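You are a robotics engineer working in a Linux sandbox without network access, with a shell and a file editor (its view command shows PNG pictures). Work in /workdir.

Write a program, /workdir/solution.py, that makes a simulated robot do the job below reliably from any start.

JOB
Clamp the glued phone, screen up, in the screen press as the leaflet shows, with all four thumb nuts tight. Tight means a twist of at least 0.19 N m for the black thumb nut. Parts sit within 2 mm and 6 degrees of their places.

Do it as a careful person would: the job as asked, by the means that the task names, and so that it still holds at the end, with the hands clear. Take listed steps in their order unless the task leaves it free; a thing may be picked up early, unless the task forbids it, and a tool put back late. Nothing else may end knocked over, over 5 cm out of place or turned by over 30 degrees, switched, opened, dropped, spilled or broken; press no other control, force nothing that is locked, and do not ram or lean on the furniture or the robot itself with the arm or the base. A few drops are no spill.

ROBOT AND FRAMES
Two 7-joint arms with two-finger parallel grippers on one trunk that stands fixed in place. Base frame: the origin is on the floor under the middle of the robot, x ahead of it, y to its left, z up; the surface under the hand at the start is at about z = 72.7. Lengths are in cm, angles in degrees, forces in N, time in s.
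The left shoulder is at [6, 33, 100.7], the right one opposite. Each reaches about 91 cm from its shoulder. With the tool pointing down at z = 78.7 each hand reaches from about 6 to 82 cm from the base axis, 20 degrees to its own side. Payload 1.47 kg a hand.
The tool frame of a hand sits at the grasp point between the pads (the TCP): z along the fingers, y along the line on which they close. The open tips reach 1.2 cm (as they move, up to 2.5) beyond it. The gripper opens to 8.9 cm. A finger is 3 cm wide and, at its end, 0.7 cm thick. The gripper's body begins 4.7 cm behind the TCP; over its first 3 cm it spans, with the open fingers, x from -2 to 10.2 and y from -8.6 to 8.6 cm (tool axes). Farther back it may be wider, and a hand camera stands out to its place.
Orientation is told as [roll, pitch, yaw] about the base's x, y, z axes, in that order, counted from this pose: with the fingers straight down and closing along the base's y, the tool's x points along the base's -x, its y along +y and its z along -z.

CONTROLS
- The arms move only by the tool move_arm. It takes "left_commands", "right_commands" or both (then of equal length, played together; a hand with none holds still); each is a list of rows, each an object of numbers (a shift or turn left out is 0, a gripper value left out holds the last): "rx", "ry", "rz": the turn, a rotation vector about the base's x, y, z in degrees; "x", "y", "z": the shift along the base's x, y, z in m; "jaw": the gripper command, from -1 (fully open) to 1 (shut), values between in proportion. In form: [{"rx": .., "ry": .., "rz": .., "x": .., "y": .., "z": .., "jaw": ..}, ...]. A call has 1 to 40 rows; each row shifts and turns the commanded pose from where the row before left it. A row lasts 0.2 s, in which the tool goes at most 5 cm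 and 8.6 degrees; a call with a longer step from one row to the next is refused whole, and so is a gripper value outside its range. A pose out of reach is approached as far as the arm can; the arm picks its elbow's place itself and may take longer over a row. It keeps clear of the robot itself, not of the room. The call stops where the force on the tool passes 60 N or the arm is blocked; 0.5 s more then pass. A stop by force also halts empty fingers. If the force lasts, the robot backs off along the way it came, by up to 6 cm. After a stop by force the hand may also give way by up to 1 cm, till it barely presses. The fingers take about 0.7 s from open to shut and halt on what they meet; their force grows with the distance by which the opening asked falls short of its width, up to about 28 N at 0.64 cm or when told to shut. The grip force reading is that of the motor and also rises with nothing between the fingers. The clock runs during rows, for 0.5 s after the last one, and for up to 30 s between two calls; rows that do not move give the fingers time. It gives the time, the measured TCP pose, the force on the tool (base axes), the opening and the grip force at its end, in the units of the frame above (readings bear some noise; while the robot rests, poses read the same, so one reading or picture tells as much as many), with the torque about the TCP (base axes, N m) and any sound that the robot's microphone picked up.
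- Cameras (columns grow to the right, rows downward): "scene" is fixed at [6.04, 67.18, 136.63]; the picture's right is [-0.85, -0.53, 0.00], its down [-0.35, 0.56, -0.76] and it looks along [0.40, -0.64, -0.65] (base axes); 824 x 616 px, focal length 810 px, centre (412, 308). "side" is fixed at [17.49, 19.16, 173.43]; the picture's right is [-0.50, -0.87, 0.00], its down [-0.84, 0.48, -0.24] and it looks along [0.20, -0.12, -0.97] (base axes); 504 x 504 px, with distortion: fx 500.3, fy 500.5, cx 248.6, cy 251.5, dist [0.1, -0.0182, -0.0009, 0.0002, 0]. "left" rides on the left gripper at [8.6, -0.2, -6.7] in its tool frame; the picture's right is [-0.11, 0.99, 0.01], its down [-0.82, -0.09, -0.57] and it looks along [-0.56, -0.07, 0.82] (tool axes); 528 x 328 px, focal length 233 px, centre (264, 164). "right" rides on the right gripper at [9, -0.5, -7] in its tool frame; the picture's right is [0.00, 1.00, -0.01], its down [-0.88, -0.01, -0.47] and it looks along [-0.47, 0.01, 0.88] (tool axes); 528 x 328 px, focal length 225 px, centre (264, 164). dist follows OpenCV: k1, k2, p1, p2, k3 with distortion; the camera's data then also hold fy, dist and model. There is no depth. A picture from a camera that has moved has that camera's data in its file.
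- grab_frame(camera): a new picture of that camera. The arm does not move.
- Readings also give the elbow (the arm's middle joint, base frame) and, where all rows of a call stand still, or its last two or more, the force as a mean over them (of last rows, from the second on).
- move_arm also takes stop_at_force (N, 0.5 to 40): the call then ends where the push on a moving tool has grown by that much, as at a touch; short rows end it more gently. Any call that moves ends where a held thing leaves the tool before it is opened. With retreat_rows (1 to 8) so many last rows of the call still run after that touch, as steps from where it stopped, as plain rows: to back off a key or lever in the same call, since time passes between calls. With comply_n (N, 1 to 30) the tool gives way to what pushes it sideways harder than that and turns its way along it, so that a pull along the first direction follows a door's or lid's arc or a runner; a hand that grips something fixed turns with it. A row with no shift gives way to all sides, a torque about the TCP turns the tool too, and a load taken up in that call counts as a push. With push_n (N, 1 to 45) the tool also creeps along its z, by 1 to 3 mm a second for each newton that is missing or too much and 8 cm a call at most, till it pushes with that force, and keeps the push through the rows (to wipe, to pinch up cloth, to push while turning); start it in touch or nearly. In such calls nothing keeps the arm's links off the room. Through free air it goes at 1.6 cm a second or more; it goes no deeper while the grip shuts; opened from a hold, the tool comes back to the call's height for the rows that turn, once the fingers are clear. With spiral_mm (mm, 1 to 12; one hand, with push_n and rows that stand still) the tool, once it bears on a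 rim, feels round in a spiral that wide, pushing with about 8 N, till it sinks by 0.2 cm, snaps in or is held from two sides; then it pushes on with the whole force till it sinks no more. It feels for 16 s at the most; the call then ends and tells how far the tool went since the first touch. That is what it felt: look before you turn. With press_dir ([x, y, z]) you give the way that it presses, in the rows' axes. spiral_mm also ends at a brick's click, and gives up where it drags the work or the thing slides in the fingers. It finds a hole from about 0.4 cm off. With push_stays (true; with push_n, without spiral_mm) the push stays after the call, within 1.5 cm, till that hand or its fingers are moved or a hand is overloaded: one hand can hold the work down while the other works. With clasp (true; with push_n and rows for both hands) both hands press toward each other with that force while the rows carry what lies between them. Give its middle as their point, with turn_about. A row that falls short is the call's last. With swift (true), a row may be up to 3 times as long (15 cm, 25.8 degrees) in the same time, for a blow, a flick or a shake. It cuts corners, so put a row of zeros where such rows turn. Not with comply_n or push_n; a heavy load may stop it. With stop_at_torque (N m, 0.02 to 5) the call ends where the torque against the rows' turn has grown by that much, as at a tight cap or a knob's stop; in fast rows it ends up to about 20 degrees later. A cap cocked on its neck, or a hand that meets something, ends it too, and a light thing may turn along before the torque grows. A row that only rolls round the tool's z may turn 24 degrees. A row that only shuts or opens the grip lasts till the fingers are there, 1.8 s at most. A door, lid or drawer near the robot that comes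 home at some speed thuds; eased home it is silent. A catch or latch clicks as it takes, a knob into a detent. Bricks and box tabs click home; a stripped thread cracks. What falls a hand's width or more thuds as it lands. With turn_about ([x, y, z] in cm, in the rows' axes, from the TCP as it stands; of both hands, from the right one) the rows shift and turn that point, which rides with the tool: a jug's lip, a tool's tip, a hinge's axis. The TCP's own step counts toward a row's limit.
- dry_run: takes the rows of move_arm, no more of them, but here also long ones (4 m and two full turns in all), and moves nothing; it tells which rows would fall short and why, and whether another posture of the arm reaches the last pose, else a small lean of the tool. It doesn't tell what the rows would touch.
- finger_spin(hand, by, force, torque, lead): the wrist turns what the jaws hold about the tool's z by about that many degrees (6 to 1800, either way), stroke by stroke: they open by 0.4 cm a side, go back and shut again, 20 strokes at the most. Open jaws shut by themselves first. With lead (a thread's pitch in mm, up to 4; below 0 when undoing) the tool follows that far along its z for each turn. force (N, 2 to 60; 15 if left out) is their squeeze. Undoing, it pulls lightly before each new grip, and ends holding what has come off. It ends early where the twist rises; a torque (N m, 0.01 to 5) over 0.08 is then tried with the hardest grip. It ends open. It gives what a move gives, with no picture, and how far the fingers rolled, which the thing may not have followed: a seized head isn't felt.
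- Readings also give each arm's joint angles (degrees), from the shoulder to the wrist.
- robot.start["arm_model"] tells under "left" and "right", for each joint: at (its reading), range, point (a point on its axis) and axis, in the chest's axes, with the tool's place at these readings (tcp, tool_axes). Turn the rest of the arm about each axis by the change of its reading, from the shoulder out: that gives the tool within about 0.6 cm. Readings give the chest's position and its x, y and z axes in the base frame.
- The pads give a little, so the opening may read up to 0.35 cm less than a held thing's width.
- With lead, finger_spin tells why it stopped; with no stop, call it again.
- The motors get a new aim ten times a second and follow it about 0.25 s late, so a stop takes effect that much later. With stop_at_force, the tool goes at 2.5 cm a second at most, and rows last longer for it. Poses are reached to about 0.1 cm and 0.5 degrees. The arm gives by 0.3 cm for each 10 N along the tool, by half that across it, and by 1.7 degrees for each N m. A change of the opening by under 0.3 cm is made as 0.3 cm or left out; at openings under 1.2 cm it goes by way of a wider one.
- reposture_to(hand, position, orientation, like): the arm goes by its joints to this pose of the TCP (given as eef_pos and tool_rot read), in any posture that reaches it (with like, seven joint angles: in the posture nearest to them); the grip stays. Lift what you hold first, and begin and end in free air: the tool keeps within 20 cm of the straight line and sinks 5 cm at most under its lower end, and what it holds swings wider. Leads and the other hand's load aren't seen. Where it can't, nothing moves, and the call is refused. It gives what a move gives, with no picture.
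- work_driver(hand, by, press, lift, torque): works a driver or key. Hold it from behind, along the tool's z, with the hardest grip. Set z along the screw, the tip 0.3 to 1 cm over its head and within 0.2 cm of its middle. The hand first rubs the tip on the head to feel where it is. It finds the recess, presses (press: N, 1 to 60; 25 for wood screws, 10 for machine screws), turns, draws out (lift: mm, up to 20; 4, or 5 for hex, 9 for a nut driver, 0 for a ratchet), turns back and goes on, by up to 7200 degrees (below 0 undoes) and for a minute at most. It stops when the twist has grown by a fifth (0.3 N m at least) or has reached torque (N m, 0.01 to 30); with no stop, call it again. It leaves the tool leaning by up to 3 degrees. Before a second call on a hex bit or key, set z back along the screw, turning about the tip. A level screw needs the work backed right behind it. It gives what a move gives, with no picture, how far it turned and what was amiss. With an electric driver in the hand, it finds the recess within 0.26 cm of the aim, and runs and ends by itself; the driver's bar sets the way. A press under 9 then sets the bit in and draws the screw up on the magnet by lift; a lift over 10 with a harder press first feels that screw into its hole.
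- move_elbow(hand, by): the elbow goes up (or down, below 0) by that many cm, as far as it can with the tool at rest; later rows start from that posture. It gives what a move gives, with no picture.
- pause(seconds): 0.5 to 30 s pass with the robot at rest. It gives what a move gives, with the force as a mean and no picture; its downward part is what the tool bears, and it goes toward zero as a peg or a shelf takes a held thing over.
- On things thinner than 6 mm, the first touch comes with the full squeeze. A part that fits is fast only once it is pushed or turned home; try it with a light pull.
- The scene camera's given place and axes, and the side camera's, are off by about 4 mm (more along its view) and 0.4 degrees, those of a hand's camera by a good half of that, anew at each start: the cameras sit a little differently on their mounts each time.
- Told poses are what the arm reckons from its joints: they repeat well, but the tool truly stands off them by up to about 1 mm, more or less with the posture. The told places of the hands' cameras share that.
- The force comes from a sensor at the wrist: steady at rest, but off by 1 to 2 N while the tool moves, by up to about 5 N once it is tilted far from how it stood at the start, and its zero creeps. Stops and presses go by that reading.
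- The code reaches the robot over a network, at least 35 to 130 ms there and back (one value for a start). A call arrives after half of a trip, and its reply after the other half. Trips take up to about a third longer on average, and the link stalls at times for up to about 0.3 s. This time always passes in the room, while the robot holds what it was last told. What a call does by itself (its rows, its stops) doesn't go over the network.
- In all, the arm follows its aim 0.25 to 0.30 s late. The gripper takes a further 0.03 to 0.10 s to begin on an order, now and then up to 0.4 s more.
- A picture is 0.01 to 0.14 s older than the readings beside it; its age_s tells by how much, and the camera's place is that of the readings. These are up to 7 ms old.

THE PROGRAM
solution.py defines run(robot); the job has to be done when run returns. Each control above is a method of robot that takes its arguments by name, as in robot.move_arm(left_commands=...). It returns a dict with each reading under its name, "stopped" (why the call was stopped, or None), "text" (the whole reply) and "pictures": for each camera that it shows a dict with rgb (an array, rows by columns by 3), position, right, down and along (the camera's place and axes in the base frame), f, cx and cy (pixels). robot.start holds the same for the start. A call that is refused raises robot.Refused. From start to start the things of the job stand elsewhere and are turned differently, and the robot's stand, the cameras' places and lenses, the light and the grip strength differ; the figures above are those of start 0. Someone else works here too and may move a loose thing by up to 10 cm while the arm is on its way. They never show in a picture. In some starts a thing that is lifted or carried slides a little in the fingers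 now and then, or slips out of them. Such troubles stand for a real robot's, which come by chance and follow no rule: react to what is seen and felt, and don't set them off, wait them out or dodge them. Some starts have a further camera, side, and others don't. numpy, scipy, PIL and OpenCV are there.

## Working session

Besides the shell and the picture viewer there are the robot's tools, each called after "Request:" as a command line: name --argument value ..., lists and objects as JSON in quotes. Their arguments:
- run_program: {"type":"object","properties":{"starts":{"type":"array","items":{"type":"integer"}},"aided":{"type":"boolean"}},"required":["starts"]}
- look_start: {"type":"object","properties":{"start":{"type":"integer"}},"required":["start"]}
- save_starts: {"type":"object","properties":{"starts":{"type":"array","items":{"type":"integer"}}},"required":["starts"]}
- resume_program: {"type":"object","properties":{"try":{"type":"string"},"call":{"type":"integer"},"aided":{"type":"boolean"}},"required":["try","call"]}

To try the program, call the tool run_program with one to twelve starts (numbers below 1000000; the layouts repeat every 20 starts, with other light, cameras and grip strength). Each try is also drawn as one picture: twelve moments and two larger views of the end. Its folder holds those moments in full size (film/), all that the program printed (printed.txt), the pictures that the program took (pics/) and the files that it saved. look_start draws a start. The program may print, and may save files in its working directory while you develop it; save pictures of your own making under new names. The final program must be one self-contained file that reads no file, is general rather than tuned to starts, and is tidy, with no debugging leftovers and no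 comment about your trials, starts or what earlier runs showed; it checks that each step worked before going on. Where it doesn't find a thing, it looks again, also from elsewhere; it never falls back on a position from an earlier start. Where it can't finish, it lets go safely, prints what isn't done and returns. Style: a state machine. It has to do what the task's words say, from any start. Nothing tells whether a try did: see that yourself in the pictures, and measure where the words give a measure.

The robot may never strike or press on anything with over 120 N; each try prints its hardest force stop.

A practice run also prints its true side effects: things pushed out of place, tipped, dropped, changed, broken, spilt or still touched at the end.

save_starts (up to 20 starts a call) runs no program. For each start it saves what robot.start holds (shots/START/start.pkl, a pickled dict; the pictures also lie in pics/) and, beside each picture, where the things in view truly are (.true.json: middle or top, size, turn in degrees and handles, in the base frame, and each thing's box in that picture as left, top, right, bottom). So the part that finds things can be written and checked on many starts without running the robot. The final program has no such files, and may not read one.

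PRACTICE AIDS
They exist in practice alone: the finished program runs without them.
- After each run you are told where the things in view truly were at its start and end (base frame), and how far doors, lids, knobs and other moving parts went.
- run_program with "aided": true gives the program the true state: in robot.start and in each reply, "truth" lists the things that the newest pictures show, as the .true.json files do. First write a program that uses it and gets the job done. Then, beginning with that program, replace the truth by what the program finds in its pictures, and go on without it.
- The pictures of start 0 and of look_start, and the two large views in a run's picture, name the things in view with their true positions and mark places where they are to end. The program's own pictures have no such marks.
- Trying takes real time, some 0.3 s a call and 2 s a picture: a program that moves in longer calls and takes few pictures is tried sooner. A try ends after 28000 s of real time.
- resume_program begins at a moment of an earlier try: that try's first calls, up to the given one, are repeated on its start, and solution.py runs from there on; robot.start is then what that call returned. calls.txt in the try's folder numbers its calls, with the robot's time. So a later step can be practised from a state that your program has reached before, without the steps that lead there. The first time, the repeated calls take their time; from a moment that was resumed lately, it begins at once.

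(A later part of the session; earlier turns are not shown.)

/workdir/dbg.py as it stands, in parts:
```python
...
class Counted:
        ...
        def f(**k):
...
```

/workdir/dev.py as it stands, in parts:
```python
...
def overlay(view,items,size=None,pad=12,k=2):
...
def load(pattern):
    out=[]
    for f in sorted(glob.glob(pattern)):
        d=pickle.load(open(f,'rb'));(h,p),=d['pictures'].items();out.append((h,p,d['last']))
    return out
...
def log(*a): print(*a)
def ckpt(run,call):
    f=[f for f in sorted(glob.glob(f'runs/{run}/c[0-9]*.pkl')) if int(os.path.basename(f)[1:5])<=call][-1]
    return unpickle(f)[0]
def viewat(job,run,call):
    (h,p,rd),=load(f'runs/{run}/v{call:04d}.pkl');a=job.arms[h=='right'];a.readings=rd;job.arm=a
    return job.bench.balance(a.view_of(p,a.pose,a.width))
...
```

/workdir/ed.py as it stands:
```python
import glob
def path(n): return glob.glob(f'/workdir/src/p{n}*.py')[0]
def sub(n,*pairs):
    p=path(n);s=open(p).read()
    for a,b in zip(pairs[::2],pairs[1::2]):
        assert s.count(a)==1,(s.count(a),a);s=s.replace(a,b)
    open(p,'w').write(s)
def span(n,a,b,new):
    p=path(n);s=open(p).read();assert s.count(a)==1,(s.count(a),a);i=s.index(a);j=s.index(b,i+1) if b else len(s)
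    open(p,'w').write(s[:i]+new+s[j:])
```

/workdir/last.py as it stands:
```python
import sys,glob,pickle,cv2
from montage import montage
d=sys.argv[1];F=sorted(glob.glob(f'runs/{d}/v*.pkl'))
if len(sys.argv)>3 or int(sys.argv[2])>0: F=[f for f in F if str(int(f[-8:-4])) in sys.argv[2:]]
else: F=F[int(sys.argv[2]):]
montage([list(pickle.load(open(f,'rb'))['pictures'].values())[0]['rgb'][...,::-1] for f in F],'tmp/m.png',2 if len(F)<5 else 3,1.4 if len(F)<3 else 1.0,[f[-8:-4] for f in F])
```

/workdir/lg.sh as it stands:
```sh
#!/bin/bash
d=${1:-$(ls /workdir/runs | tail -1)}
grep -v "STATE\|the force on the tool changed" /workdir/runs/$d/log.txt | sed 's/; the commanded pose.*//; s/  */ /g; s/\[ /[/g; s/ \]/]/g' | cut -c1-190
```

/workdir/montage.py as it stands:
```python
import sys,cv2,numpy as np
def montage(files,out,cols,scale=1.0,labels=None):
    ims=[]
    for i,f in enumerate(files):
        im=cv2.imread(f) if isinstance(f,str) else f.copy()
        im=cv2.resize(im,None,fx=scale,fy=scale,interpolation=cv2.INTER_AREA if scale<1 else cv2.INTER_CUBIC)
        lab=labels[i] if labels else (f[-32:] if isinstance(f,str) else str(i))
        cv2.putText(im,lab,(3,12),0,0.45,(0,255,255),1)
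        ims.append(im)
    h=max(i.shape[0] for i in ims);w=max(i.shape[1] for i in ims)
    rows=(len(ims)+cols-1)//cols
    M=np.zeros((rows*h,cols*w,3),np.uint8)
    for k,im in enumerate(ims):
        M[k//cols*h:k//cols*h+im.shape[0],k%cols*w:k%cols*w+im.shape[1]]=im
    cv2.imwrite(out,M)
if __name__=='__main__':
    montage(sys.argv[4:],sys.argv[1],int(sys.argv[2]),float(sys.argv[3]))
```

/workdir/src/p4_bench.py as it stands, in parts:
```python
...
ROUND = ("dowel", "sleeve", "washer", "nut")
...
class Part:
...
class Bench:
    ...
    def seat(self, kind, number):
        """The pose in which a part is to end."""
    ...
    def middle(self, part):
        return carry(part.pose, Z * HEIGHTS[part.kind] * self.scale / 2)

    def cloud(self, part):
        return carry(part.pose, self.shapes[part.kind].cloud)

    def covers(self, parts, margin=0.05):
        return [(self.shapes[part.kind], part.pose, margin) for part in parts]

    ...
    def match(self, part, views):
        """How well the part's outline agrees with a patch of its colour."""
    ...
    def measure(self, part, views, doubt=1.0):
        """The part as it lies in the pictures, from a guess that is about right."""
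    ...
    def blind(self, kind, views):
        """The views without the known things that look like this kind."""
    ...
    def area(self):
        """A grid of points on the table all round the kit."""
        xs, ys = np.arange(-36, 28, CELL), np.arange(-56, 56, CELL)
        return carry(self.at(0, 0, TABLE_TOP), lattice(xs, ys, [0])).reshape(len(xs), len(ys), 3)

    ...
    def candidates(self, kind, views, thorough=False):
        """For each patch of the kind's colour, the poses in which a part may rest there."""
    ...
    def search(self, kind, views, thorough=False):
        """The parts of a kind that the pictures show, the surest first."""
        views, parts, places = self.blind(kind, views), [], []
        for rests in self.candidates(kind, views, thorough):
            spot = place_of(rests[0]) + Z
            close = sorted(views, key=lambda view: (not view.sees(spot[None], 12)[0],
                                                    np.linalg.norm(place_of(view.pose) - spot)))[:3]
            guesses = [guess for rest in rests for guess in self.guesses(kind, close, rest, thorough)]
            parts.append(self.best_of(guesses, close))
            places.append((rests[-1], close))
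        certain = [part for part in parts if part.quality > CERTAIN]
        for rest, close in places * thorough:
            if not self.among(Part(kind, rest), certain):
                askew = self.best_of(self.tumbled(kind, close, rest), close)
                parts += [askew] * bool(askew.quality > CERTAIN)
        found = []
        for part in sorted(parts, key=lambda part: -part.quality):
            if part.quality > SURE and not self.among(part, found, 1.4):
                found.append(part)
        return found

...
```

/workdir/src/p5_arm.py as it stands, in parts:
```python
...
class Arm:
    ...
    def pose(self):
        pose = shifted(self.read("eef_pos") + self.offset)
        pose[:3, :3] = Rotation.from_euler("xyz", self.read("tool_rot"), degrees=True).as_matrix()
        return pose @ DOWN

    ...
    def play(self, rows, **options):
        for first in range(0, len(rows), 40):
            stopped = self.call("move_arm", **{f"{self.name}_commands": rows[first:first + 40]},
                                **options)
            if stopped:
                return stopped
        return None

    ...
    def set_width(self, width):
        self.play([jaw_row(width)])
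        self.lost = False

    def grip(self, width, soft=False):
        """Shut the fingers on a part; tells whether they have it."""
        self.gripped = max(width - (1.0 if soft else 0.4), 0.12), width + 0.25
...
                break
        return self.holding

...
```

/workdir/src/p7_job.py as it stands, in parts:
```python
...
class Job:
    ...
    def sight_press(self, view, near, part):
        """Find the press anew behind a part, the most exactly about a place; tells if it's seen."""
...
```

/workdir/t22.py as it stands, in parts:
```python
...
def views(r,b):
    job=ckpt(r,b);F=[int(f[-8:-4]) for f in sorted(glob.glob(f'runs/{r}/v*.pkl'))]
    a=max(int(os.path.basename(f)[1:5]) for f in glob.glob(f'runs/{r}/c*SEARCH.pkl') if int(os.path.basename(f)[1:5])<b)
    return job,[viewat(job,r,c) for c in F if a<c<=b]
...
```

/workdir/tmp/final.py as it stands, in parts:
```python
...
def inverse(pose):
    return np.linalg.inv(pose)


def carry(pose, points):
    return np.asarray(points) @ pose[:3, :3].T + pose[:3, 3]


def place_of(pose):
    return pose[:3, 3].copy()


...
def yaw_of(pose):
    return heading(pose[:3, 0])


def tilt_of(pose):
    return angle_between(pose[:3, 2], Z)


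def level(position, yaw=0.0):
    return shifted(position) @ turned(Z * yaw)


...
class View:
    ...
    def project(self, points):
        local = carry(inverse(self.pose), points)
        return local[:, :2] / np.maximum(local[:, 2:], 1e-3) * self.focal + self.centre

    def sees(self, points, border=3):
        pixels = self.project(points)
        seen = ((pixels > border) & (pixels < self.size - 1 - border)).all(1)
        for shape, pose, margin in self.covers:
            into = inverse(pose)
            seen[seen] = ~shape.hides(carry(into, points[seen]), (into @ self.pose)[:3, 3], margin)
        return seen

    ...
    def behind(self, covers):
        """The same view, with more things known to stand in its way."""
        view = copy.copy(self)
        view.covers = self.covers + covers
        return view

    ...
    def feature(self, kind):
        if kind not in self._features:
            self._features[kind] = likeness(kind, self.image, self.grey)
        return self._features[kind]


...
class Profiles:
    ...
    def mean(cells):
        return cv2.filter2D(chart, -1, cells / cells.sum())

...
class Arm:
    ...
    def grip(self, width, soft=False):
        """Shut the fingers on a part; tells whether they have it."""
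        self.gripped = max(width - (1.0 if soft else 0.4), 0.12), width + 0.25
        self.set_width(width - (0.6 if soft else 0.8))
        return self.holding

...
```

```bash
cd /workdir && for s in 218 202; do echo "== $s"; grep "TRY" runs/050_start$s/log.txt | cut -d' ' -f3- | sort -s -k1,1; done
```

```text
== 218
A 0 0 0 -0.82 16.3 w1 -0.25 2.7 w0 -0.34 3.9 -0.38 3.3
A 0 0 0 0.04 17.0 w0 0.04 17.4 w0 0.04 17.1 0.04 18.2
A 0 0 0 -0.34 3.8 w0 -0.34 3.2 w0 -0.34 3.4 -0.34 3.6
A 1 0 0 -0.29 3.8 w0 -0.34 2.7 w0 -0.34 3.2 -0.34 3.3
A 1 0 0 -0.25 4.6 w0 -0.38 4.0 w0 -0.38 3.9 -0.38 4.1
A 0 0 0 -0.34 3.9 w0 -0.34 3.8 w0 -0.34 2.8 -0.34 3.3
A 0 0 0 -0.73 17.9 w1 -0.34 3.6 w0 -0.34 3.1 -0.34 3.8
B 0 0 0 -0.89 18.3 w1 -0.25 6.1 w0 -0.4 5.1 -0.45 4.7
B 0 0 0 -0.4 1.3 w0 -0.4 4.8 w0 -0.4 4.3 -0.45 4.5
B 0 1 0 -0.89 18.1 w1 -0.4 8.8 w1 -0.38 9.3 -0.45 4.2
B 0 0 0 -0.82 20.2 w1 -0.4 5.9 w0 -0.45 5.1 -0.45 4.6
B 0 0 0 -0.49 5.8 w0 -0.49 5.3 w0 -0.45 5.7 -0.49 4.8
B 0 0 0 -0.84 20.3 w1 -0.45 7.6 w0 -0.49 5.3 -0.45 5.4
B 0 0 0 -0.82 20.2 w0 -0.45 6.2 w0 -0.45 5.6 -0.49 5.0
C 0 0 0 -0.58 7.4 w0 -0.53 6.5 w0 -0.53 6.8 -0.58 6.7
C 1 0 0 -0.34 4.3 w1 -0.34 4.1 w0 -0.38 3.4 -0.38 3.5
C 1 0 0 -0.34 5.1 w0 -0.38 4.3 w0 -0.38 5.0 -0.4 4.5
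C 0 0 0 -0.73 21.5 w1 -0.34 7.4 w1 -0.29 5.9 -0.38 4.0
C 1 0 0 -0.34 5.5 w0 -0.38 3.7 w0 -0.38 3.8 -0.38 4.1
C 1 0 0 -0.34 6.7 w0 -0.4 4.1 w0 -0.4 4.4 -0.4 4.0
C 1 0 0 -0.29 5.1 w0 -0.38 5.1 w0 -0.38 4.7 -0.38 4.6
== 202
A 0 0 0 -0.32 3.9 w0 -0.32 3.8 w0 -0.36 3.3 -0.36 2.3
A 0 0 0 -0.36 2.8 w0 -0.32 3.4 w0 -0.32 3.0 -0.36 2.9
A 1 0 0 -0.32 2.2 w0 -0.44 4.2 w0 -0.44 4.6 -0.48 3.0
A 0 0 0 -0.53 17.7 w1 -0.32 2.4 w0 -0.36 2.3 -0.36 1.7
A 0 0 0 -0.36 2.7 w0 -0.36 2.6 w0 -0.36 2.2 -0.36 2.3
A 0 0 0 -0.56 4.9 w0 -0.56 4.8 w0 -0.56 4.7 -0.56 4.1
A 1 0 0 -0.36 3.9 w0 -0.39 2.9 w0 -0.39 3.1 -0.39 2.6
B 0 0 0 -1.0 15.9 w1 -0.53 4.1 w0 -0.53 4.3 -0.56 3.7
B 1 0 0 -0.56 4.2 w0 -0.56 4.1 w0 -0.56 4.4 -0.56 4.2
B 0 0 0 -0.2 0.4 w0 -0.44 4.0 w0 -0.44 4.5 -0.48 3.1
B 1 1 0 -0.48 6.8 w1 -0.36 9.7 w1 -0.44 8.1 -0.56 0.0
B 0 0 0 -0.68 6.8 w0 -0.68 6.6 w0 -0.68 6.5 -0.71 6.0
B 0 0 0 -0.83 0.0 w0 -0.56 4.3 w0 -0.56 4.6 -0.56 4.0
B 1 0 0 -0.48 7.0 w1 -0.36 6.5 w0 -0.48 3.4 -0.48 3.6
C 1 0 0 -0.24 0.9 w0 -0.44 3.3 w0 -0.44 3.7 -0.48 3.4
C 1 0 0 -0.44 3.2 w1 -0.2 1.7 w0 -0.39 3.2 -0.39 2.4
C 1 0 0 -0.36 2.5 w1 -0.32 5.9 w0 -0.44 2.9 -0.44 2.2
C 0 0 0 -0.6 0.2 w0 -0.36 5.6 w0 -0.36 4.9 -0.44 2.3
C 0 0 0 -0.56 5.3 w0 -0.56 5.7 w0 -0.56 5.3 -0.6 4.5
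C 1 0 0 -0.39 3.1 w0 -0.39 3.3 w0 -0.39 2.7 -0.39 2.9
C 1 0 0 -0.6 18.8 w1 -0.48 3.9 w0 -0.48 3.5 -0.48 3.6
```

```bash
cd /workdir && python - <<'EOF'
from ed import *
sub(5,'''        self.set_width(width - (0.6 if soft else 0.8))
''','''        self.set_width(width - (0.55 if soft else 0.8))
        for _ in range(10 * soft):  # the fingers may bounce on it for a while
            before, self.lost = self.width, False
            if not self.play([{}] * 4) and abs(self.width - before) < 0.06:
                break
''')
EOF
f() { echo == $1; ./lg.sh 047_start$1 | grep -v "presence\|absent\|tuck\|again\|\] press \|$4" | awk -F'[][]' -v a=$2 -v b=$3 '$2>=a && $2<=b' | cut -c1-140; }; f 200 185 400 "stock [dswn]\|stock pl\|held\|entry\|\] down"; f 212 200 440 "stock [dswn]\|stock pl\|held\|\] down"
```

```text
== 200
[185] MOVE phone left 1.236 relays 0 [52.05 22.11 74.55] yaw/lean [180. 0. 360. 0.] seat 0
[187] seen [-0.05 -0. 0.] 0.0 [0.99 0.78] [-0. 0. -0.] 0.983
[189] seen [0.05 -0.01 0.] 0.0 [0.97 0.86] [0.01 -0. 0.] 0.945
[192] grip 0.05 22.7 [0.5 0.2 0.9]
[194] short [51. 11.98 85.19] [49.92 0.56 85.23] [-0.02 0.48 -95.29] [-0.7 15.1 27.1 120.1 -9.9 46.7 -52.7]
[216] stock phone [49.77 12.86 74.72] t4 q0.94
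[216] stock pad
[217] MOVE phone right 1.062 relays 0 [49.77 12.86 74.72] yaw/lean [284. -4. 180. 0.] seat 0
[220] seen [-0.13 -0.08 -0.02] 4.099 [1. 0.88] [0. 0. -0.] 0.996
[222] seen [0. 0.01 -0.] 4.038 [0.99 0.89] [0. -0.01 -0.] 1.0
[225] grip 0.05 28.1 [-0.6 -0.3 0.9]
[284] sunk [0.04 -0.1 0.06] [0.06 -0.19 0.01] depth 0.289 [0.2 -0.3 3.8] 514.2
[289] check phone [-0.08 0.1 0.] [-0.14 0.67 0.07] 0.97 519.7
[289] SETBACK no pad is to be seen 
[311] stock pad
[311] stock pad
[311] SETBACK no pad is to be seen 
[333] stock pad [51.14 30.62 74.45] t0 q0.89
[336] MOVE pad left 1.275 relays 0 [51.14 30.62 74.45] yaw/lean [180. 0. 180. 0.] seat 0
[338] seen [0.05 -0.05 0.] 0.0 [0.96 0.92] [0. 0. 0.] 0.885
[340] seen [-0.02 0.02 0.] 0.0 [0.96 0.91] [0. 0.01 0.] 0.878
[343] grip -0.59 0.4 [-0.2 0. 0.2]
[354] pad end [-0.16 0.01 0.28] [-0. 13.46 0.03] 0.941
[357] pad end [-0.21 0.01 0.25] [-0. 13.42 0.05] 0.973
[369] sunk [0.1 -0.05 0.11] [0.3 0.2 -0.04] depth 0.479 [-0.6 1. 2.9] 695.0
[376] touch left [0.07 -0.06 0.57] -220.0 0.0
[381] touch left [0.13 -0. 0.64] -220.0 0.0
[381] SETBACK the pad is not home 
== 212
[208] no entry [0.11 0.03 0.19] [-0.07 -0.94 -0.05] depth 0.277 [0.6 -0.8 2.2] 389.0
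[219] no entry [0.01 0.01 0.23] [-0.03 -0.63 -0.05] depth 0.277 [-0.7 0.7 2.6] 403.1
[229] no entry [-0.03 -0.04 0.24] [-0.07 -0.43 -0.05] depth 0.277 [-1.1 0.4 3.1] 415.7
[234] no entry [0. -0.09 0.3] [-0.09 -0.33 -0.15] depth 0.277 [-0.9 1.1 2.2] 422.4
[240] no entry [0.03 -0.03 0.22] [0.06 -0.61 -0.05] depth 0.277 [-1.1 0.7 2.4] 430.1
[251] no entry [0.21 -0.05 0.26] [0.01 -0.31 -0.05] depth 0.277 [-1.3 0.9 2.5] 444.2
[255] no entry [0.12 0.06 0.24] [0.05 -0.51 -0.05] depth 0.277 [-0.8 0.4 2.9] 449.6
[259] no entry [0. 0.04 0.22] [0.03 -0.41 0.05] depth 0.277 [1.7 -0.2 1.9] 454.8
[263] entry [-0.14 -0.03 0.06] [-0.17 0.06 -0.05] depth 0.277 [-0.1 0.6 2.4] 460.0
[263] sunk [-0.14 -0.03 0.06] [-0.17 0.06 -0.05] depth 0.277 [-0.1 0.6 2.4] 460.0
[268] check phone [0.13 -0.01 0.] [-0.6 -0.53 -0.13] 0.958 465.8
[269] MOVE pad left 1.418 relays 0 [55.39 22.66 74.43] yaw/lean [191. 0. 191. 0.] seat 0
[271] seen [0.05 0. 0.] 0.0 [0.99 0.92] [-0. -0. 0.] 0.91
[273] seen [-0.03 0.01 0.] 0.0 [0.96 0.92] [0. 0.01 0.] 0.87
[276] grip -0.555 0.1 [0.2 0. -0.1]
[280] dry left hand would fall short: row 3, 4 (row 3: the arm is stretched; short by 1.5 cm and 0.0 degrees; no clear posture reaches the l
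[280] no lookout 10 10.0
[285] pad end [-0.16 0.04 0.29] [-0. 12.26 0.02] 0.911
[288] pad end [-0.16 -0. 0.29] [-0. 10.84 0.02] 0.964
[302] entry [-0.02 -0. 0.15] [0.04 -0.2 -0.05] depth 0.457 [-0.9 0.9 3.3] 522.4
[302] sunk [-0.02 -0. 0.15] [0.04 -0.2 -0.05] depth 0.457 [-0.9 0.9 3.3] 522.4
[308] touch left [0.03 -0.02 0.41] -220.0 10.0
[313] touch left [-0. 0.03 -0.03] -220.0 10.0
[317] touch left [0.01 -0.06 0.11] -220.0 0.0
[320] check pad [-0.2 0.14 0.] [-0.04 -1.44 0.16] 0.693 580.3
[323] check pad [-0.15 0.17 0.] [0.73 -0.91 0.75] 0.637 583.1
[326] check pad [-0.06 0.22 0.] [-0.43 -0.3 0.94] 0.56 585.9
[326] SETBACK the pad is not seen in its place 
[349] stock pad [59.81 -5.62 76.86] t8 q0.75
[350] MOVE pad right 1.226 relays 0 [59.81 -5.62 76.86] yaw/lean [194. 8. 191. 0.] seat 0
[353] seen [0.42 0.04 0.29] 5.689 [0.79 0.87] [0. 0. 0.01] 0.683
[355] seen [0.08 0.03 0.04] 5.769 [0.71 0.86] [0.09 0. 0.01] 0.587
[358] grip -0.555 0.0 [0.4 0.4 -0.2]
[369] pad end [-0.17 0.04 -0.68] [-0. 3.79 0.04] 0.604
[372] pad end [0.13 -0.01 0.68] [0. 4.39 -0.03] 0.477
[372] SETBACK the pad is not seen in the fingers 
[376] put down [-0.03 0.01 -0.43]
[398] stock pad
[398] stock pad [33.78 15.21 79.97] t27 q0.75
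[399] MOVE pad left 1.867 relays 0 [33.78 15.21 79.97] yaw/lean [14. -27. 191. 0.] seat 0
[403] seen [0.04 1.51 0.92] 18.904 [0.39 0.25] [0.03 -0.02 0.33] 0.03
[403] SETBACK the pad is not where it was seen 
[426] stock pad [60.07 -5.53 76.14] t0 q0.55
[429] MOVE pad left 10.786 relays 1 [60.07 -5.53 76.14] yaw/lean [193. 0. 146. 0.] seat None
[432] seen [0.14 0.09 0.17] 2.175 [0.71 0.91] [0.02 0.01 0.03] 0.656
[434] seen [0.07 0.03 0.02] 2.605 [0.59 0.87] [0. -0.05 0.14] 0.472
[434] SETBACK the pad is not where it was seen 
```

```bash
cd /workdir && f() { echo == $1; ./lg.sh 047_start$1 | grep -v "presence\|absent\|tuck\|again\|\] press \|$4" | awk -F'[][]' -v a=$2 -v b=$3 '$2>=a && $2<=b' | cut -c1-120; }; f 200 382 470 "stock [dswn]\|stock pl\|held\|entry\|\] down"; f 212 440 560 "stock [dswn]\|stock pl\|held\|\] down\|entry\|dry" | head -24; cat > t70.py <<'EOF'
from t22 import *
ims=[];L=[]
for r,b in (('047_start200',216),('047_start200',311)):
    job,V=views(r,b);B=job.bench;c=np.array([51.1,30.6,74.45])
    g=Part('pad',level(c-Z*.28,0));U=B.blind('pad',V)
    close=sorted(U,key=lambda v:(not v.sees(c[None]+Z,12)[0],np.linalg.norm(place_of(v.pose)-c)))[:3]
    m=B.measure(g,close);print(m.detail,m.quality,B.middle(m),[(p.kind,B.middle(p)) for p in B.loose if p.kind in('phone','pad')])
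    print([(place_of(x[0]).round(1).tolist(),round(yaw_of(x[0]))) for x in B.candidates('pad',U)][:6])
    G=B.area();i=np.unravel_index(np.argmin(np.linalg.norm(G[...,:2]-c[:2],axis=2)),G.shape[:2]);print('table',cv2.erode(B.table,np.ones((21,21)))[i])
    ims+=[overlay(close[0],[(B.shapes['pad'],m.pose)],k=1)];L+=[f'{r} {b}']
for r,cs in (('047_start212',(320,323,353)),('047_start200',(387,))):
  for c in cs:
    F=[f for f in sorted(glob.glob(f'runs/{r}/v*.pkl')) if int(f[-8:-4])>=c][0];(h,p,rd),=load(F);ims.append(p['rgb'][...,::-1].copy());L.append(F[9:])
montage(ims,'tmp/m.png',3,1.0,L)
EOF
python t70.py
```

```text
== 200
[403] stock pad [49.59 0.27 76.62] t1 q0.79
[406] MOVE pad left 1.349 relays 0 [49.59 0.27 76.62] yaw/lean [178. -0. 180. 0.] seat 0
[408] seen [-0.31 0.15 -0.13] 2.321 [0.81 0.9] [0.02 -0. 0.01] 0.728
[410] seen [0.02 0. 0.04] 2.71 [0.78 0.9] [-0. -0. 0.02] 0.701
[413] grip -0.59 0.0 [0. 0. 0.6]
[425] pad end [0.09 0. 0.47] [0.02 12.91 -0.26] 0.897
[428] pad end [0.11 -0.01 0.47] [0.01 11.43 -0.1] 0.915
[438] sunk [0.03 -0. 0.09] [-0.1 -0.02 0.19] depth 0.479 [-1.6 1. 3.9] 841.8
[445] touch left [-0.02 0.01 0.1] -220.0 0.0
[449] touch left [0.06 -0.02 0.11] -220.0 0.0
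[452] check pad [0.13 -0.05 0.] [-0.9 0.44 0.64] 0.881 872.5
[453] MOVE sleeve left 3.078 relays 0 [31.28 4.49 73.57] yaw/lean [135. 0. 90. 0.] seat 1
[455] seen [-0.04 -0.03 0.] 0.0 [0.97 0.66] [0. 0. 0.] 0.871
[457] seen [-0.01 0. 0.] 0.0 [0.97 0.73] [-0. -0. 0.] 0.945
[460] grip 0.023 21.8 [-0.6 0. 0.1]
[469] sunk [0.05 -0.06 0.02] [0.1 -0. -0.] depth 4.631 [-0.2 0.8 3.7] 906.3
== 212
[457] stock pad [59.91 -5.56 76.14] t0 q0.58
[457] stock pad [59.91 -5.56 76.14] t0 q0.58
[458] MOVE pad right 11.771 relays 1 [59.91 -5.56 76.14] yaw/lean [193. 0. 191. 0.] seat None
[461] seen [-1.02 -0.43 0.] 0.0 [0.67 0.87] [-0.02 -0.02 0.] 0.58
[463] seen [-0.04 0.01 0.] 0.0 [0.61 0.9] [-0. 0.13 0.] 0.59
[466] grip 0.055 22.2 [0.1 0.3 0.2]
[469] pad end [-0.04 -0.05 -0.52] [0.02 14.86 -0.25] 0.861
[472] pad end [-0.03 -0.06 -0.46] [0.02 10.43 -0.26] 0.883
[474] put down [-0. 0.01 -0.08]
[477] MOVE pad right 2.387 relays 0 [58.69 6.14 74.43] yaw/lean [191. 0. 191. 0.] seat 0
[479] seen [0.11 0.05 0.] 0.0 [0.99 0.92] [-0. 0. 0.] 0.914
[481] seen [-0.03 -0.01 0.] 0.0 [0.99 0.91] [0.02 -0. 0.] 0.901
[484] grip -0.595 0.2 [-0.2 -0.1 -0.1]
[495] pad end [-0.18 0.01 0.33] [0.01 12.57 -0.06] 0.995
[498] pad end [-0.16 -0.01 0.33] [-0. 11.6 0.03] 0.994
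[508] sunk [0.08 -0.03 -0.08] [0.35 -0.24 -0.06] depth 0.477 [-1.2 -0.3 3.4] 981.6
[514] touch right [0.06 0.02 0.1] -160.0 0.0
[518] touch right [-0.05 0.06 0.11] -160.0 0.0
[521] check pad [0.09 0.06 0.] [-1.28 0.72 -0.17] 0.899 1010.5
[522] MOVE sleeve right 3.5 relays 0 [48.58 3.99 74.31] yaw/lean [221. 0. 281. 0.] seat 3
[524] seen [-0.04 -0.01 0.] 0.0 [1. 0.79] [-0. 0. 0.] 0.996
[526] seen [-0.01 0.01 0.] 0.0 [0.98 0.84] [-0.01 -0. 0.] 0.907
[529] grip -0.063 17.3 [0.4 0.3 1.1]
(np.float64(0.9257707810201313), np.float64(0.8808931377107849)) 0.8160086288110376 [51.12 30.63 74.45] [('phone', array([49.77, 12.86, 74.72]))]
[([51.1, 30.5, 73.4], 0), ([55.5, 30.4, 73.4], 0), ([61.7, 0.8, 72.6], 90), ([55.7, 26.0, 73.4], 80), ([61.7, -2.0, 72.6], 90), ([29.2, -16.0, 72.6], 170)]
table 1
(np.float64(0.9285373793462716), np.float64(0.882029459844057)) 0.8195380697939142 [51.11 30.61 74.45] []
[([52.9, 0.8, 76.0], 0), ([46.7, 0.9, 76.0], 0), ([50.1, 0.3, 76.0], 0), ([51.1, 30.5, 73.4], 0), ([47.7, 6.1, 73.4], 90), ([43.3, -0.3, 74.7], 10)]
table 1
```

View /workdir/tmp/m.png

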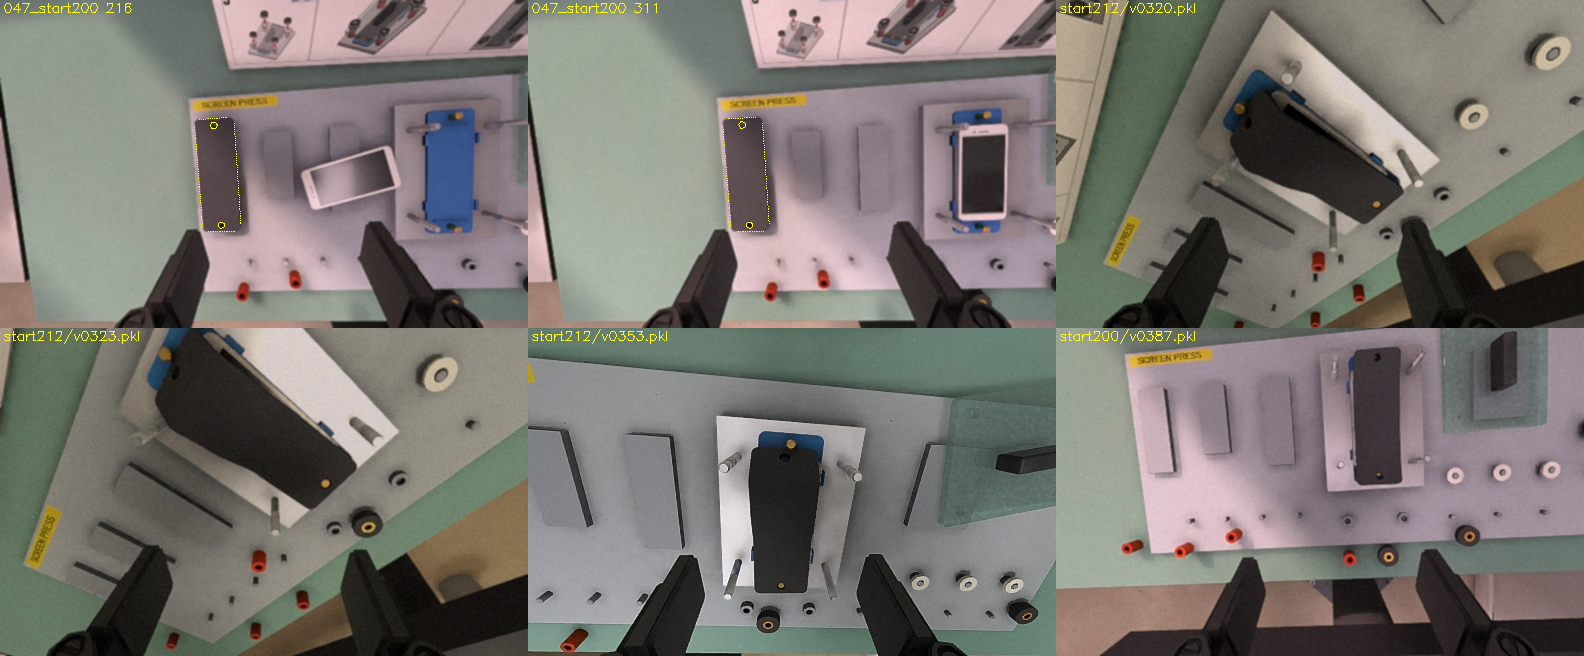

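```bash
cd /workdir && cat > t71.py <<'EOF'
import glob,sys,re
for f in sorted(glob.glob('runs/04[1367]_*/log.txt')):
    kind=None;o=[]
    for l in open(f):
        w=l.split()
        if len(w)<2 or not l.startswith('['): continue
        B=re.findall(r'\[([^\]]*)\]',l)
        if w[1]=='MOVE': kind=w[2]
        if kind!='pad': continue
        if w[1]=='MOVE': o.append('|'+w[3][0]+B[2].split()[2]+'/'+B[2].split()[3])
        if w[1]=='pad': e=B[1].split()[0]+'/'+B[2].split()[1]
        if w[1]=='grip': o.append(f'{float(w[2]):.2f}/{w[3]}')
        if w[1]=='sunk': o+=[e,'s'+','.join(B[1].split())]
        if w[1]=='touch': o.append('T'+B[1].split()[2])
        if w[1]=='SETBACK': o.append('!')
    if o: print(f[5:8],f[14:-8],*o[:12])
EOF
python t71.py; cat > t72.py <<'EOF'
from t22 import *
job,V=views('047_start200',311);B=job.bench;U=B.blind('pad',V)
for rests in B.candidates('pad',U):
    if abs(rests[0][1,3]-30.5)<1:
        spot=place_of(rests[0])+Z
        close=sorted(U,key=lambda v:(not v.sees(spot[None],12)[0],np.linalg.norm(place_of(v.pose)-spot)))[:3]
        for r in rests:
            m=B.measure(Part('pad',r),close);print(place_of(r),yaw_of(r),m.detail,m.quality,place_of(m.pose),tilt_of(m.pose))
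print(B.kit[2,3],carry(inverse(B.kit),np.array([51.1,30.6,74])))
EOF
python t72.py
```

```text
041 120 |l180./0. -0.63/0.5 T0.11 T0.1
041 121 |l175./20. -0.64/0.1 ! ! |l175./20. -0.64/0.2 T0.01 T0.09
041 124 |l187./10. -0.62/0.0 T0.07 T0.14
041 128 |r175./0. -0.72/0.4 T0.36 T0.1 T0.08
041 130 |l184./10. -0.66/0.3 T0.09 T0.1
041 132 |l191./0. -0.57/0.2 T-0.06 T0.1
041 133 |l172./0. -0.60/0.2 T0.1 T0.15
041 134 |l166./0. -0.58/0.1 T0.02 T0.1
041 136 |l178./0. -0.60/0.4 T0.09 T0.08
041 138 |l174./0. -0.57/0.4 T0.14 T0.1
041 139 |l188./45. -0.55/0.0 ! ! |l188./30. -0.61/0.2 T0.08 T0.1
043 141 |l175./20. -0.65/0.1 T-0.01 T0.12
043 144 |l187./10. -0.62/0.3 ! ! |l187./0. -0.59/0.5 T0.6 T0.61 ! |l187./10. -0.56/0.1 T0.62
043 145 |l167./10. -0.59/0.2 T0.06 T0.08
043 147 |l182./0. -0.62/0.2 T0.27 T0.08
043 148 |r175./0. -0.56/0.2 T0.1 T0.11
043 149 |l190./0. -0.60/0.1 T0.22 T0.08
043 150 |l183./10. -0.85/0.7 T0.12 T0.09
043 152 |l191./0. -0.56/0.4 T0.05 T0.09
043 154 |l166./0. -0.62/0.4 T0.5 T-0. T0.1
043 158 |l173./0. -0.56/0.2 T0.14 T0.13
046 161 |l175./20. -0.64/0.1 -0.22/10.37 s0.03,-0.,0.16 T0.03 T0.11
046 163 |l194./0. -0.64/0.2 -0.09/11.84 s0.02,-0.02,0.1 T-0.02 T0.09
046 164 |l187./10. -0.63/0.1 -0.17/10.64 s0.,-0.04,0.19 T0.02 T0.11
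046 165 |l167./10. -0.55/0.1 -0.13/14.04 s-0.,-0.03,0.12 T0.1 T0.1
046 167 |l182./0. -0.64/0.3 -0.1/10.54 s0.06,-0.03,0.05 T0.08 T0.07
046 168 |r175./0. -0.65/0.4 -0.1/11. s0.04,-0.03,0.19 T0.1 T0.09
046 169 |l190./0. -0.59/0.2 -0.21/13.34 s0.04,-0.06,0.09 T0.09 T0.11
046 170 |l183./10. -0.64/0.4 -0.12/11.29 s0.06,0.02,0.16 T0.12 T0.06
046 173 |l172./0. -0.54/0.2 -0.24/14.22 s0.04,0.05,0.14 T0.14 T0.14
046 174 |l166./0. -0.55/0.6 -0.2/11.45 s0.,0.05,0.03 T0.11 T0.12
046 176 |l179./0. -0.64/0.0 -0.15/11.73 s0.02,0.01,0.12 T0.12 T0.1
046 179 |l188./10. -0.82/0.1 |r188./10. -0.62/0.4 -0.2/13.14 s0.03,0.03,0.14 T-0.02 T0.08
047 163 |l193./0. -0.64/0.3 -0.1/12.35 s0.05,-0.05,0.12 T0.05 T0.1
047 167 |l182./0. -0.83/0.5 -0.05/12.16 s0.01,0.01,0.13 T0.16 T0.15
047 200 |l180./0. -0.59/0.4 -0.21/13.42 s0.1,-0.05,0.11 T0.57 T0.64 ! |l180./0. -0.59/0.0 0.11/11.43 s0.03,-0.,0.09 T0.1
047 202 |l179./0. -0.71/0.1 -0.16/13.09 s-0.01,0.01,0.2 T0.06 T0.09
047 206 |l178./0. -0.63/0.0 -0.12/10.95 s-0.,0.,0.06 T0.13 T0.11
047 211 |r174./0. ! |l174./0. -0.59/0.7 -0.06/11.93 s-0.06,0.04,0.14 T0.09 T0.11
047 212 |l191./0. -0.56/0.1 -0.16/10.84 s-0.02,-0.,0.15 T0.41 T-0.03 T0.11 ! |r191./0. -0.56/0.0 ! |l191./0.
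047 214 |l166./0. -0.66/0.3 -0.07/11.18 s0.06,-0.08,0.2 T0.05 T0.09
047 215 |l172./0. -0.56/0.3 -0.06/5.55 s0.02,-0.07,0.17 T0.1 T0.1
047 217 |l174./0. -0.57/0.1 -0.12/8.72 s0.02,-0.,0.08 T0.13 T0.11
047 218 |l173./0. -0.57/0.0 -0.1/10.06 s-0.02,0.02,0.19 T0.13 T0.14
047 219 |l188./10. -0.80/0.5 |r188./10. -0.57/0.3 -0.15/10.56 s0.05,0.05,0.13 T-0. T0.11
[51.09 30.45 73.39] -0.4032633577442044 (np.float64(0.7857445112405269), np.float64(0.6455354402795007)) 0.38894693118447976 [51.21 30.56 74.45] 3.289641343432127
[51.09 30.45 74.17] -0.4032633577442044 (np.float64(0.8668119648152571), np.float64(0.6650461538052279)) 0.45899711340832955 [51.11 30.6  74.17] 0.0
[55.49 30.42 73.39] -0.4032633577442044 (np.float64(0.6169784625279982), np.float64(0.6041189930931198)) 0.0 [55.33 30.54 73.84] 3.312271948512929
[55.49 30.42 74.17] -0.4032633577442044 (np.float64(0.6119899364656848), np.float64(0.553878852245563)) 0.2214293670326109 [55.23 30.68 74.24] 3.1454317998703787
74.7266171437492 [ 1.01 30.15 -0.73]
```

```bash
cd /workdir && cat >> t72.py <<'EOF'
spot=np.array([51.09,30.45,74.39])
close=sorted(U,key=lambda v:(not v.sees(spot[None],12)[0],np.linalg.norm(place_of(v.pose)-spot)))[:4]
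m=B.measure(Part('pad',level([51.09,30.45,74.17],-.4)),close[:3])
print([B.match(m,[v]) for v in close])
montage([overlay(v,[(B.shapes['pad'],m.pose)],k=.8) for v in close],'tmp/m.png',4,1.0,['']*4)
EOF
python t72.py | tail -1
```

```text
[np.float64(0.8659392048195753), np.float64(0.8877308464275496), np.float64(0.2602085910800409), np.float64(0.8972382785490819)]
```

View /workdir/tmp/m.png

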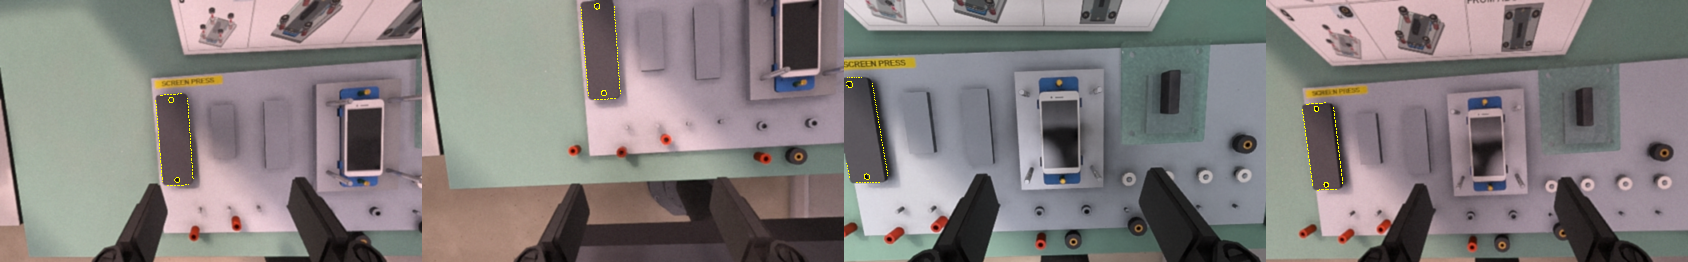

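```bash
cd /workdir && cat >> t72.py <<'EOF'
view=close[2];points=B.cloud(m);kind='pad'
pixels = view.project(points)
band = int(0.5 * view.focal / np.linalg.norm(points[0] - place_of(view.pose))) + 1
low = np.clip(pixels.min(0) - band - 1, 0, view.size).astype(int)
high = np.clip(pixels.max(0) + band + 2, 0, view.size).astype(int)
hull = cv2.convexHull(((pixels - low) * 16).astype(np.int32))
inner = cv2.fillConvexPoly(np.zeros((high - low)[::-1], np.uint8), hull, 1, shift=4)
outer = cv2.dilate(inner, np.ones((2 * band + 1,) * 2)) - inner
window = np.s_[low[1]:high[1], low[0]:high[0]]
like, clear = view.feature(kind)[window], view.clear[window] > 0.9
print(inner.sum(),outer.sum(),clear.mean(),np.percentile(like[(outer>0)&clear],[10,40,90]),np.percentile(like[(inner>0)&clear],[10,40,60,90]),view.grey)
EOF
python t72.py | tail -1
```

```text
5879 852 0.9 [-0.31  0.42  1.48] [0.42 0.44 0.51 1.49] [133.57 136.98 146.98]
```

```bash
cd /workdir && python - <<'EOF'
from ed import *
sub(4,'''        views, parts, places = self.blind(kind, views), [], []
''','''        views, parts, places = self.blind(kind, views), [], []
        border = 12 if kind in ROUND else 40
''','''(not view.sees(spot[None], 12)[0],''','''(not view.sees(spot[None], border)[0],''')
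EOF
f() { echo == $1; ./lg.sh 047_start$1 | grep -v "presence\|absent\|tuck\|again\|$4" | awk -F'[][]' -v a=$2 -v b=$3 '$2>=a && $2<=b' | cut -c1-140; }; grep SETBACK runs/047_start163/log.txt runs/047_start215/log.txt runs/047_start218/log.txt | cut -c1-90; f 163 160 250 "stock [dswnp]\|held\|\] down\|\] press"; f 215 150 215 "stock [dswnp]\|held\|\] down\|\] press"; ./lg.sh 047_start218 | grep "stock nut\|MOVE nut\|SETBACK no nut" | cut -c1-170
```

```text
runs/047_start163/log.txt:[248] SETBACK the mould is not seen in its place 
runs/047_start163/log.txt:[271] SETBACK no mould is within reach 
runs/047_start163/log.txt:[551] SETBACK stopped in row 6 (left hand): the held thing left 
runs/047_start215/log.txt:[154] SETBACK stopped in row 6 (right hand): the held thing left
runs/047_start215/log.txt:[177] SETBACK no mould is within reach 
runs/047_start215/log.txt:[417] SETBACK the sleeve is not where it was seen 
runs/047_start218/log.txt:[137] SETBACK the mould did not come up 
runs/047_start218/log.txt:[170] SETBACK the mould did not come up 
runs/047_start218/log.txt:[202] SETBACK the mould did not come up 
runs/047_start218/log.txt:[906] SETBACK no nut is to be seen 
runs/047_start218/log.txt:[938] SETBACK no nut is within reach 
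== 163
[182] no entry [0.05 -0.01 1.83] [-0.09 0.09 -0.11] depth 1.727 [0.2 0.1 2.3] 338.2
[193] no entry [0.13 -0.06 1.82] [-0.09 0.09 -0.11] depth 1.727 [0. -0.3 2.3] 352.1
[198] no entry [0.09 0.01 1.83] [-0.02 0.22 -0.11] depth 1.727 [-0.2 0. 2.5] 358.7
[207] no entry [0.07 0.07 1.81] [-0.09 0.09 -0.11] depth 1.727 [0. -0.3 2.1] 370.2
[218] no entry [0.03 -0.03 1.83] [-0.09 0.09 -0.11] depth 1.727 [0. -0.3 1.8] 384.1
[224] no entry [0.01 -0.08 1.82] [-0.02 0.22 -0.11] depth 1.727 [0. -0.2 2.] 391.7
[235] no entry [0.13 -0.07 1.8] [-0.12 0.19 -0.01] depth 1.727 [-0.1 -0.4 1.9] 405.7
[237] spiral [0.21 -0.06 0.01] [0.37 -0.51 -0.01] depth 1.727 [-0.6 -0.2 0.6] 411.7
[237] sunk [0.21 -0.06 0.01] [0.37 -0.51 -0.01] depth 1.727 [-0.6 -0.2 0.6] 411.7
[242] check mould [0.18 -0.78 0.] [-1.34 0.09 -3.32] 0.38 417.2
[245] check mould [-0.28 -0.68 0.] [-0.33 2.09 -1.04] 0.334 419.9
[248] check mould [-0.25 -0.64 0.] [0.2 0.32 -0.7] 0.339 422.6
[248] SETBACK the mould is not seen in its place 
== 215
[154] short [54.44 -7.62 85.31] [54.49 -7.56 85.36] [0.17 -0.22 0.04] [11.9 23.3 17.6 107. -8.9 51.3 41.2]
[177] stock mould
[177] stock mould [54.54 -6.06 76.41] t24 q0.84
[177] SETBACK no mould is within reach 
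[199] stock mould [54.47 -6.2 76.22] t12 q0.52
[200] MOVE mould right 0.205 relays 0 [54.47 -6.2 76.22] yaw/lean [173. 1. 173. 0.] seat 0
[202] seen [-0.08 0.01 0.08] 21.927 [0.89 0.87] [0.01 0.01 0.02] 0.8
[204] seen [0.04 -0. 0.06] 22.906 [0.87 0.86] [-0.02 -0.02 0.] 0.718
[207] grip -0.293 10.6 [0.4 0.6 2.7]
[69] stock nut [56.04 -27.54 75.18] t0 q0.99 [36.82 -40.46 75.18] t0 q0.98 [30.7 -26.71 75.18] t0 q0.96
[161] stock nut [56.08 -27.53 75.18] t0 q1.00 [36.81 -40.45 75.18] t0 q1.00 [30.71 -26.71 75.18] t0 q0.97
[192] stock nut [30.7 -26.74 75.18] t0 q0.99 [36.82 -40.45 75.18] t0 q0.98 [56.03 -27.51 75.18] t0 q0.96 [26.22 -37.84 75.11] t81 q0.52
[225] stock nut [56.06 -27.52 75.18] t0 q1.00 [36.83 -40.45 75.18] t0 q0.99 [30.72 -26.71 75.18] t0 q0.97
[677] MOVE nut right 0.139 relays 0 [36.83 -40.45 75.18] yaw/lean [173. 0. 203. 0.] seat 2
[757] MOVE nut right 0.409 relays 0 [56.06 -27.52 75.18] yaw/lean [173. 0. 218. 0.] seat 3
[830] MOVE nut right 0.791 relays 0 [30.72 -26.71 75.18] yaw/lean [113. 0. 218. 0.] seat 0
[906] SETBACK no nut is to be seen 
[930] stock nut [25.93 -37.77 74.72] t30 q0.66
[938] SETBACK no nut is within reach 
[960] stock nut
[960] stock nut [25.94 -37.77 74.75] t39 q0.76
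[963] MOVE nut right 9.543 relays 0 [25.94 -37.77 74.75] yaw/lean [341. 7. 158. 45.] seat 1
```

```bash
cd /workdir && cat > t73.py <<'EOF'
import glob,sys,re
for K in('mould','phone'):
  O=[]
  for f in sorted(glob.glob('runs/04[1367]_*/log.txt')):
    kind=None
    for l in open(f):
        w=l.split()
        if len(w)<2 or not l.startswith('['): continue
        B=re.findall(r'\[([^\]]*)\]',l)
        if w[1]=='MOVE': kind=w[2];n=0
        if kind!=K: continue
        if w[1]=='grip': g=float(w[2])
        if w[1]=='no' and w[2]=='entry': n+=1
        if w[1]=='sunk': O.append((round(g,2),n,f[14:-8],','.join(B[1].split())));n=0
  print(K,' '.join(f'{g}:{n}'+(f'({s} {d})' if n else '') for g,n,s,d in sorted(O)))
EOF
python t73.py; python last.py 047_start163 183 236 242
```

```text
mould -0.7:0 -0.7:0 -0.51:1(200 0.09,0.01,-0.12) -0.49:0 -0.48:0 -0.47:0 -0.46:0 -0.46:5(211 0.05,-0.02,-0.05) -0.45:0 -0.45:0 -0.44:0 -0.44:7(163 0.21,-0.06,0.01) -0.4:0 -0.4:0 -0.4:0 -0.38:0 -0.38:0 -0.36:0 -0.36:0 -0.36:0 -0.36:0 -0.35:0 -0.31:0 -0.31:0 -0.3:1(173 0.16,0.03,-0.03) -0.29:0 -0.29:0 -0.27:0 -0.27:0 -0.26:0 -0.25:0 -0.24:0 -0.23:0 -0.23:0 -0.22:0 -0.21:0 -0.2:0 -0.2:0 -0.2:0 -0.17:0 -0.17:0 -0.16:0 -0.16:1(170 0.18,-0.03,-0.06) -0.15:0 -0.14:0 -0.08:0 0.04:5(163 0.,-0.09,-0.03)
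phone 0.03:13(167 -0.16,-0.19,0.09) 0.04:0 0.04:10(212 -0.14,-0.03,0.06) 0.05:0 0.05:0 0.05:5(200 0.04,-0.1,0.06) 0.05:13(202 -0.03,0.28,0.03) 0.06:0 0.06:0 0.06:11(168 -0.,-0.13,0.08) 0.06:13(211 -0.47,0.09,0.13) 0.06:13(219 0.21,-0.07,0.1) 0.07:0 0.07:0 0.07:1(217 0.06,-0.01,0.07) 0.07:3(206 0.,0.08,0.05) 0.07:13(179 -0.04,-0.03,0.09) 0.07:13(215 -0.11,0.37,0.09) 0.08:0 0.08:3(218 0.03,-0.04,0.09) 0.08:13(163 -0.36,-0.09,-0.04) 0.08:13(174 0.28,0.17,0.05) 0.09:0 0.09:0
```

View /workdir/tmp/m.png

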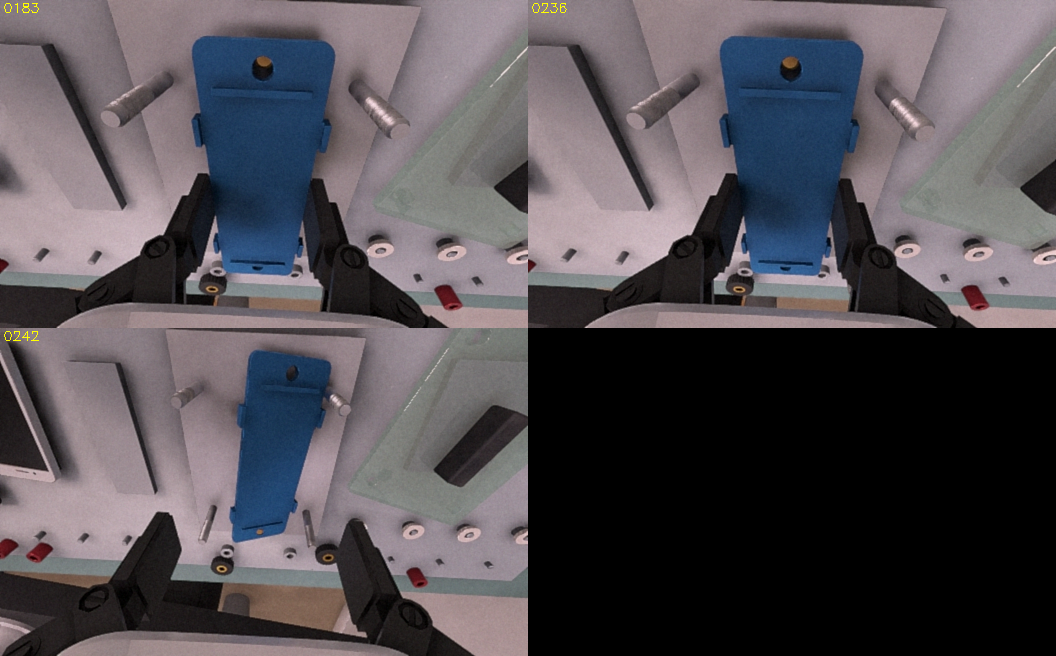

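```bash
cd /workdir && cat > t74.py <<'EOF'
from t22 import *
import dev;dev.log=lambda *a:None
O={'pad':[],'plate':[]}
for r in [d[5:] for d in sorted(glob.glob('runs/047_*'))]:
    for l in open(f'runs/{r}/log.txt'):
        if not l.startswith('['): continue
        c=int(l[1:].split(']')[0]);w=l.split()
        if w[1]=='MOVE': kind=w[2]
        if w[1]=='absent' and kind in O:
            job=ckpt(r,c-1);B=job.bench;v=viewat(job,r,c);a=job.arm
            if np.linalg.norm((a.pose-job.move.place)[:2,3])<3: continue
            held=Part(kind,a.pose@job.held);job.sight_press(v,job.move.goal,held)
            O[kind].append(B.match(Part('pad',B.seat('pad',0)),[v.behind(B.covers([held],.15))]))
for k in O: print(k,np.sort(O[k]))
EOF
python t74.py
```

```text
pad [0.47 0.48 0.49 0.5  0.5  0.5  0.5  0.51 0.51 0.51 0.51 0.52 0.52 0.53 0.53 0.53 0.54 0.54 0.54 0.54 0.54 0.56 0.58 0.58 0.59 0.6 ]
plate [0.49 0.5  0.53 0.55 0.56 0.58 0.58 0.59 0.6  0.61 0.61 0.62 0.64 0.64 0.65 0.66 0.67 0.7  0.71 0.79 0.85 0.86 0.89]
```

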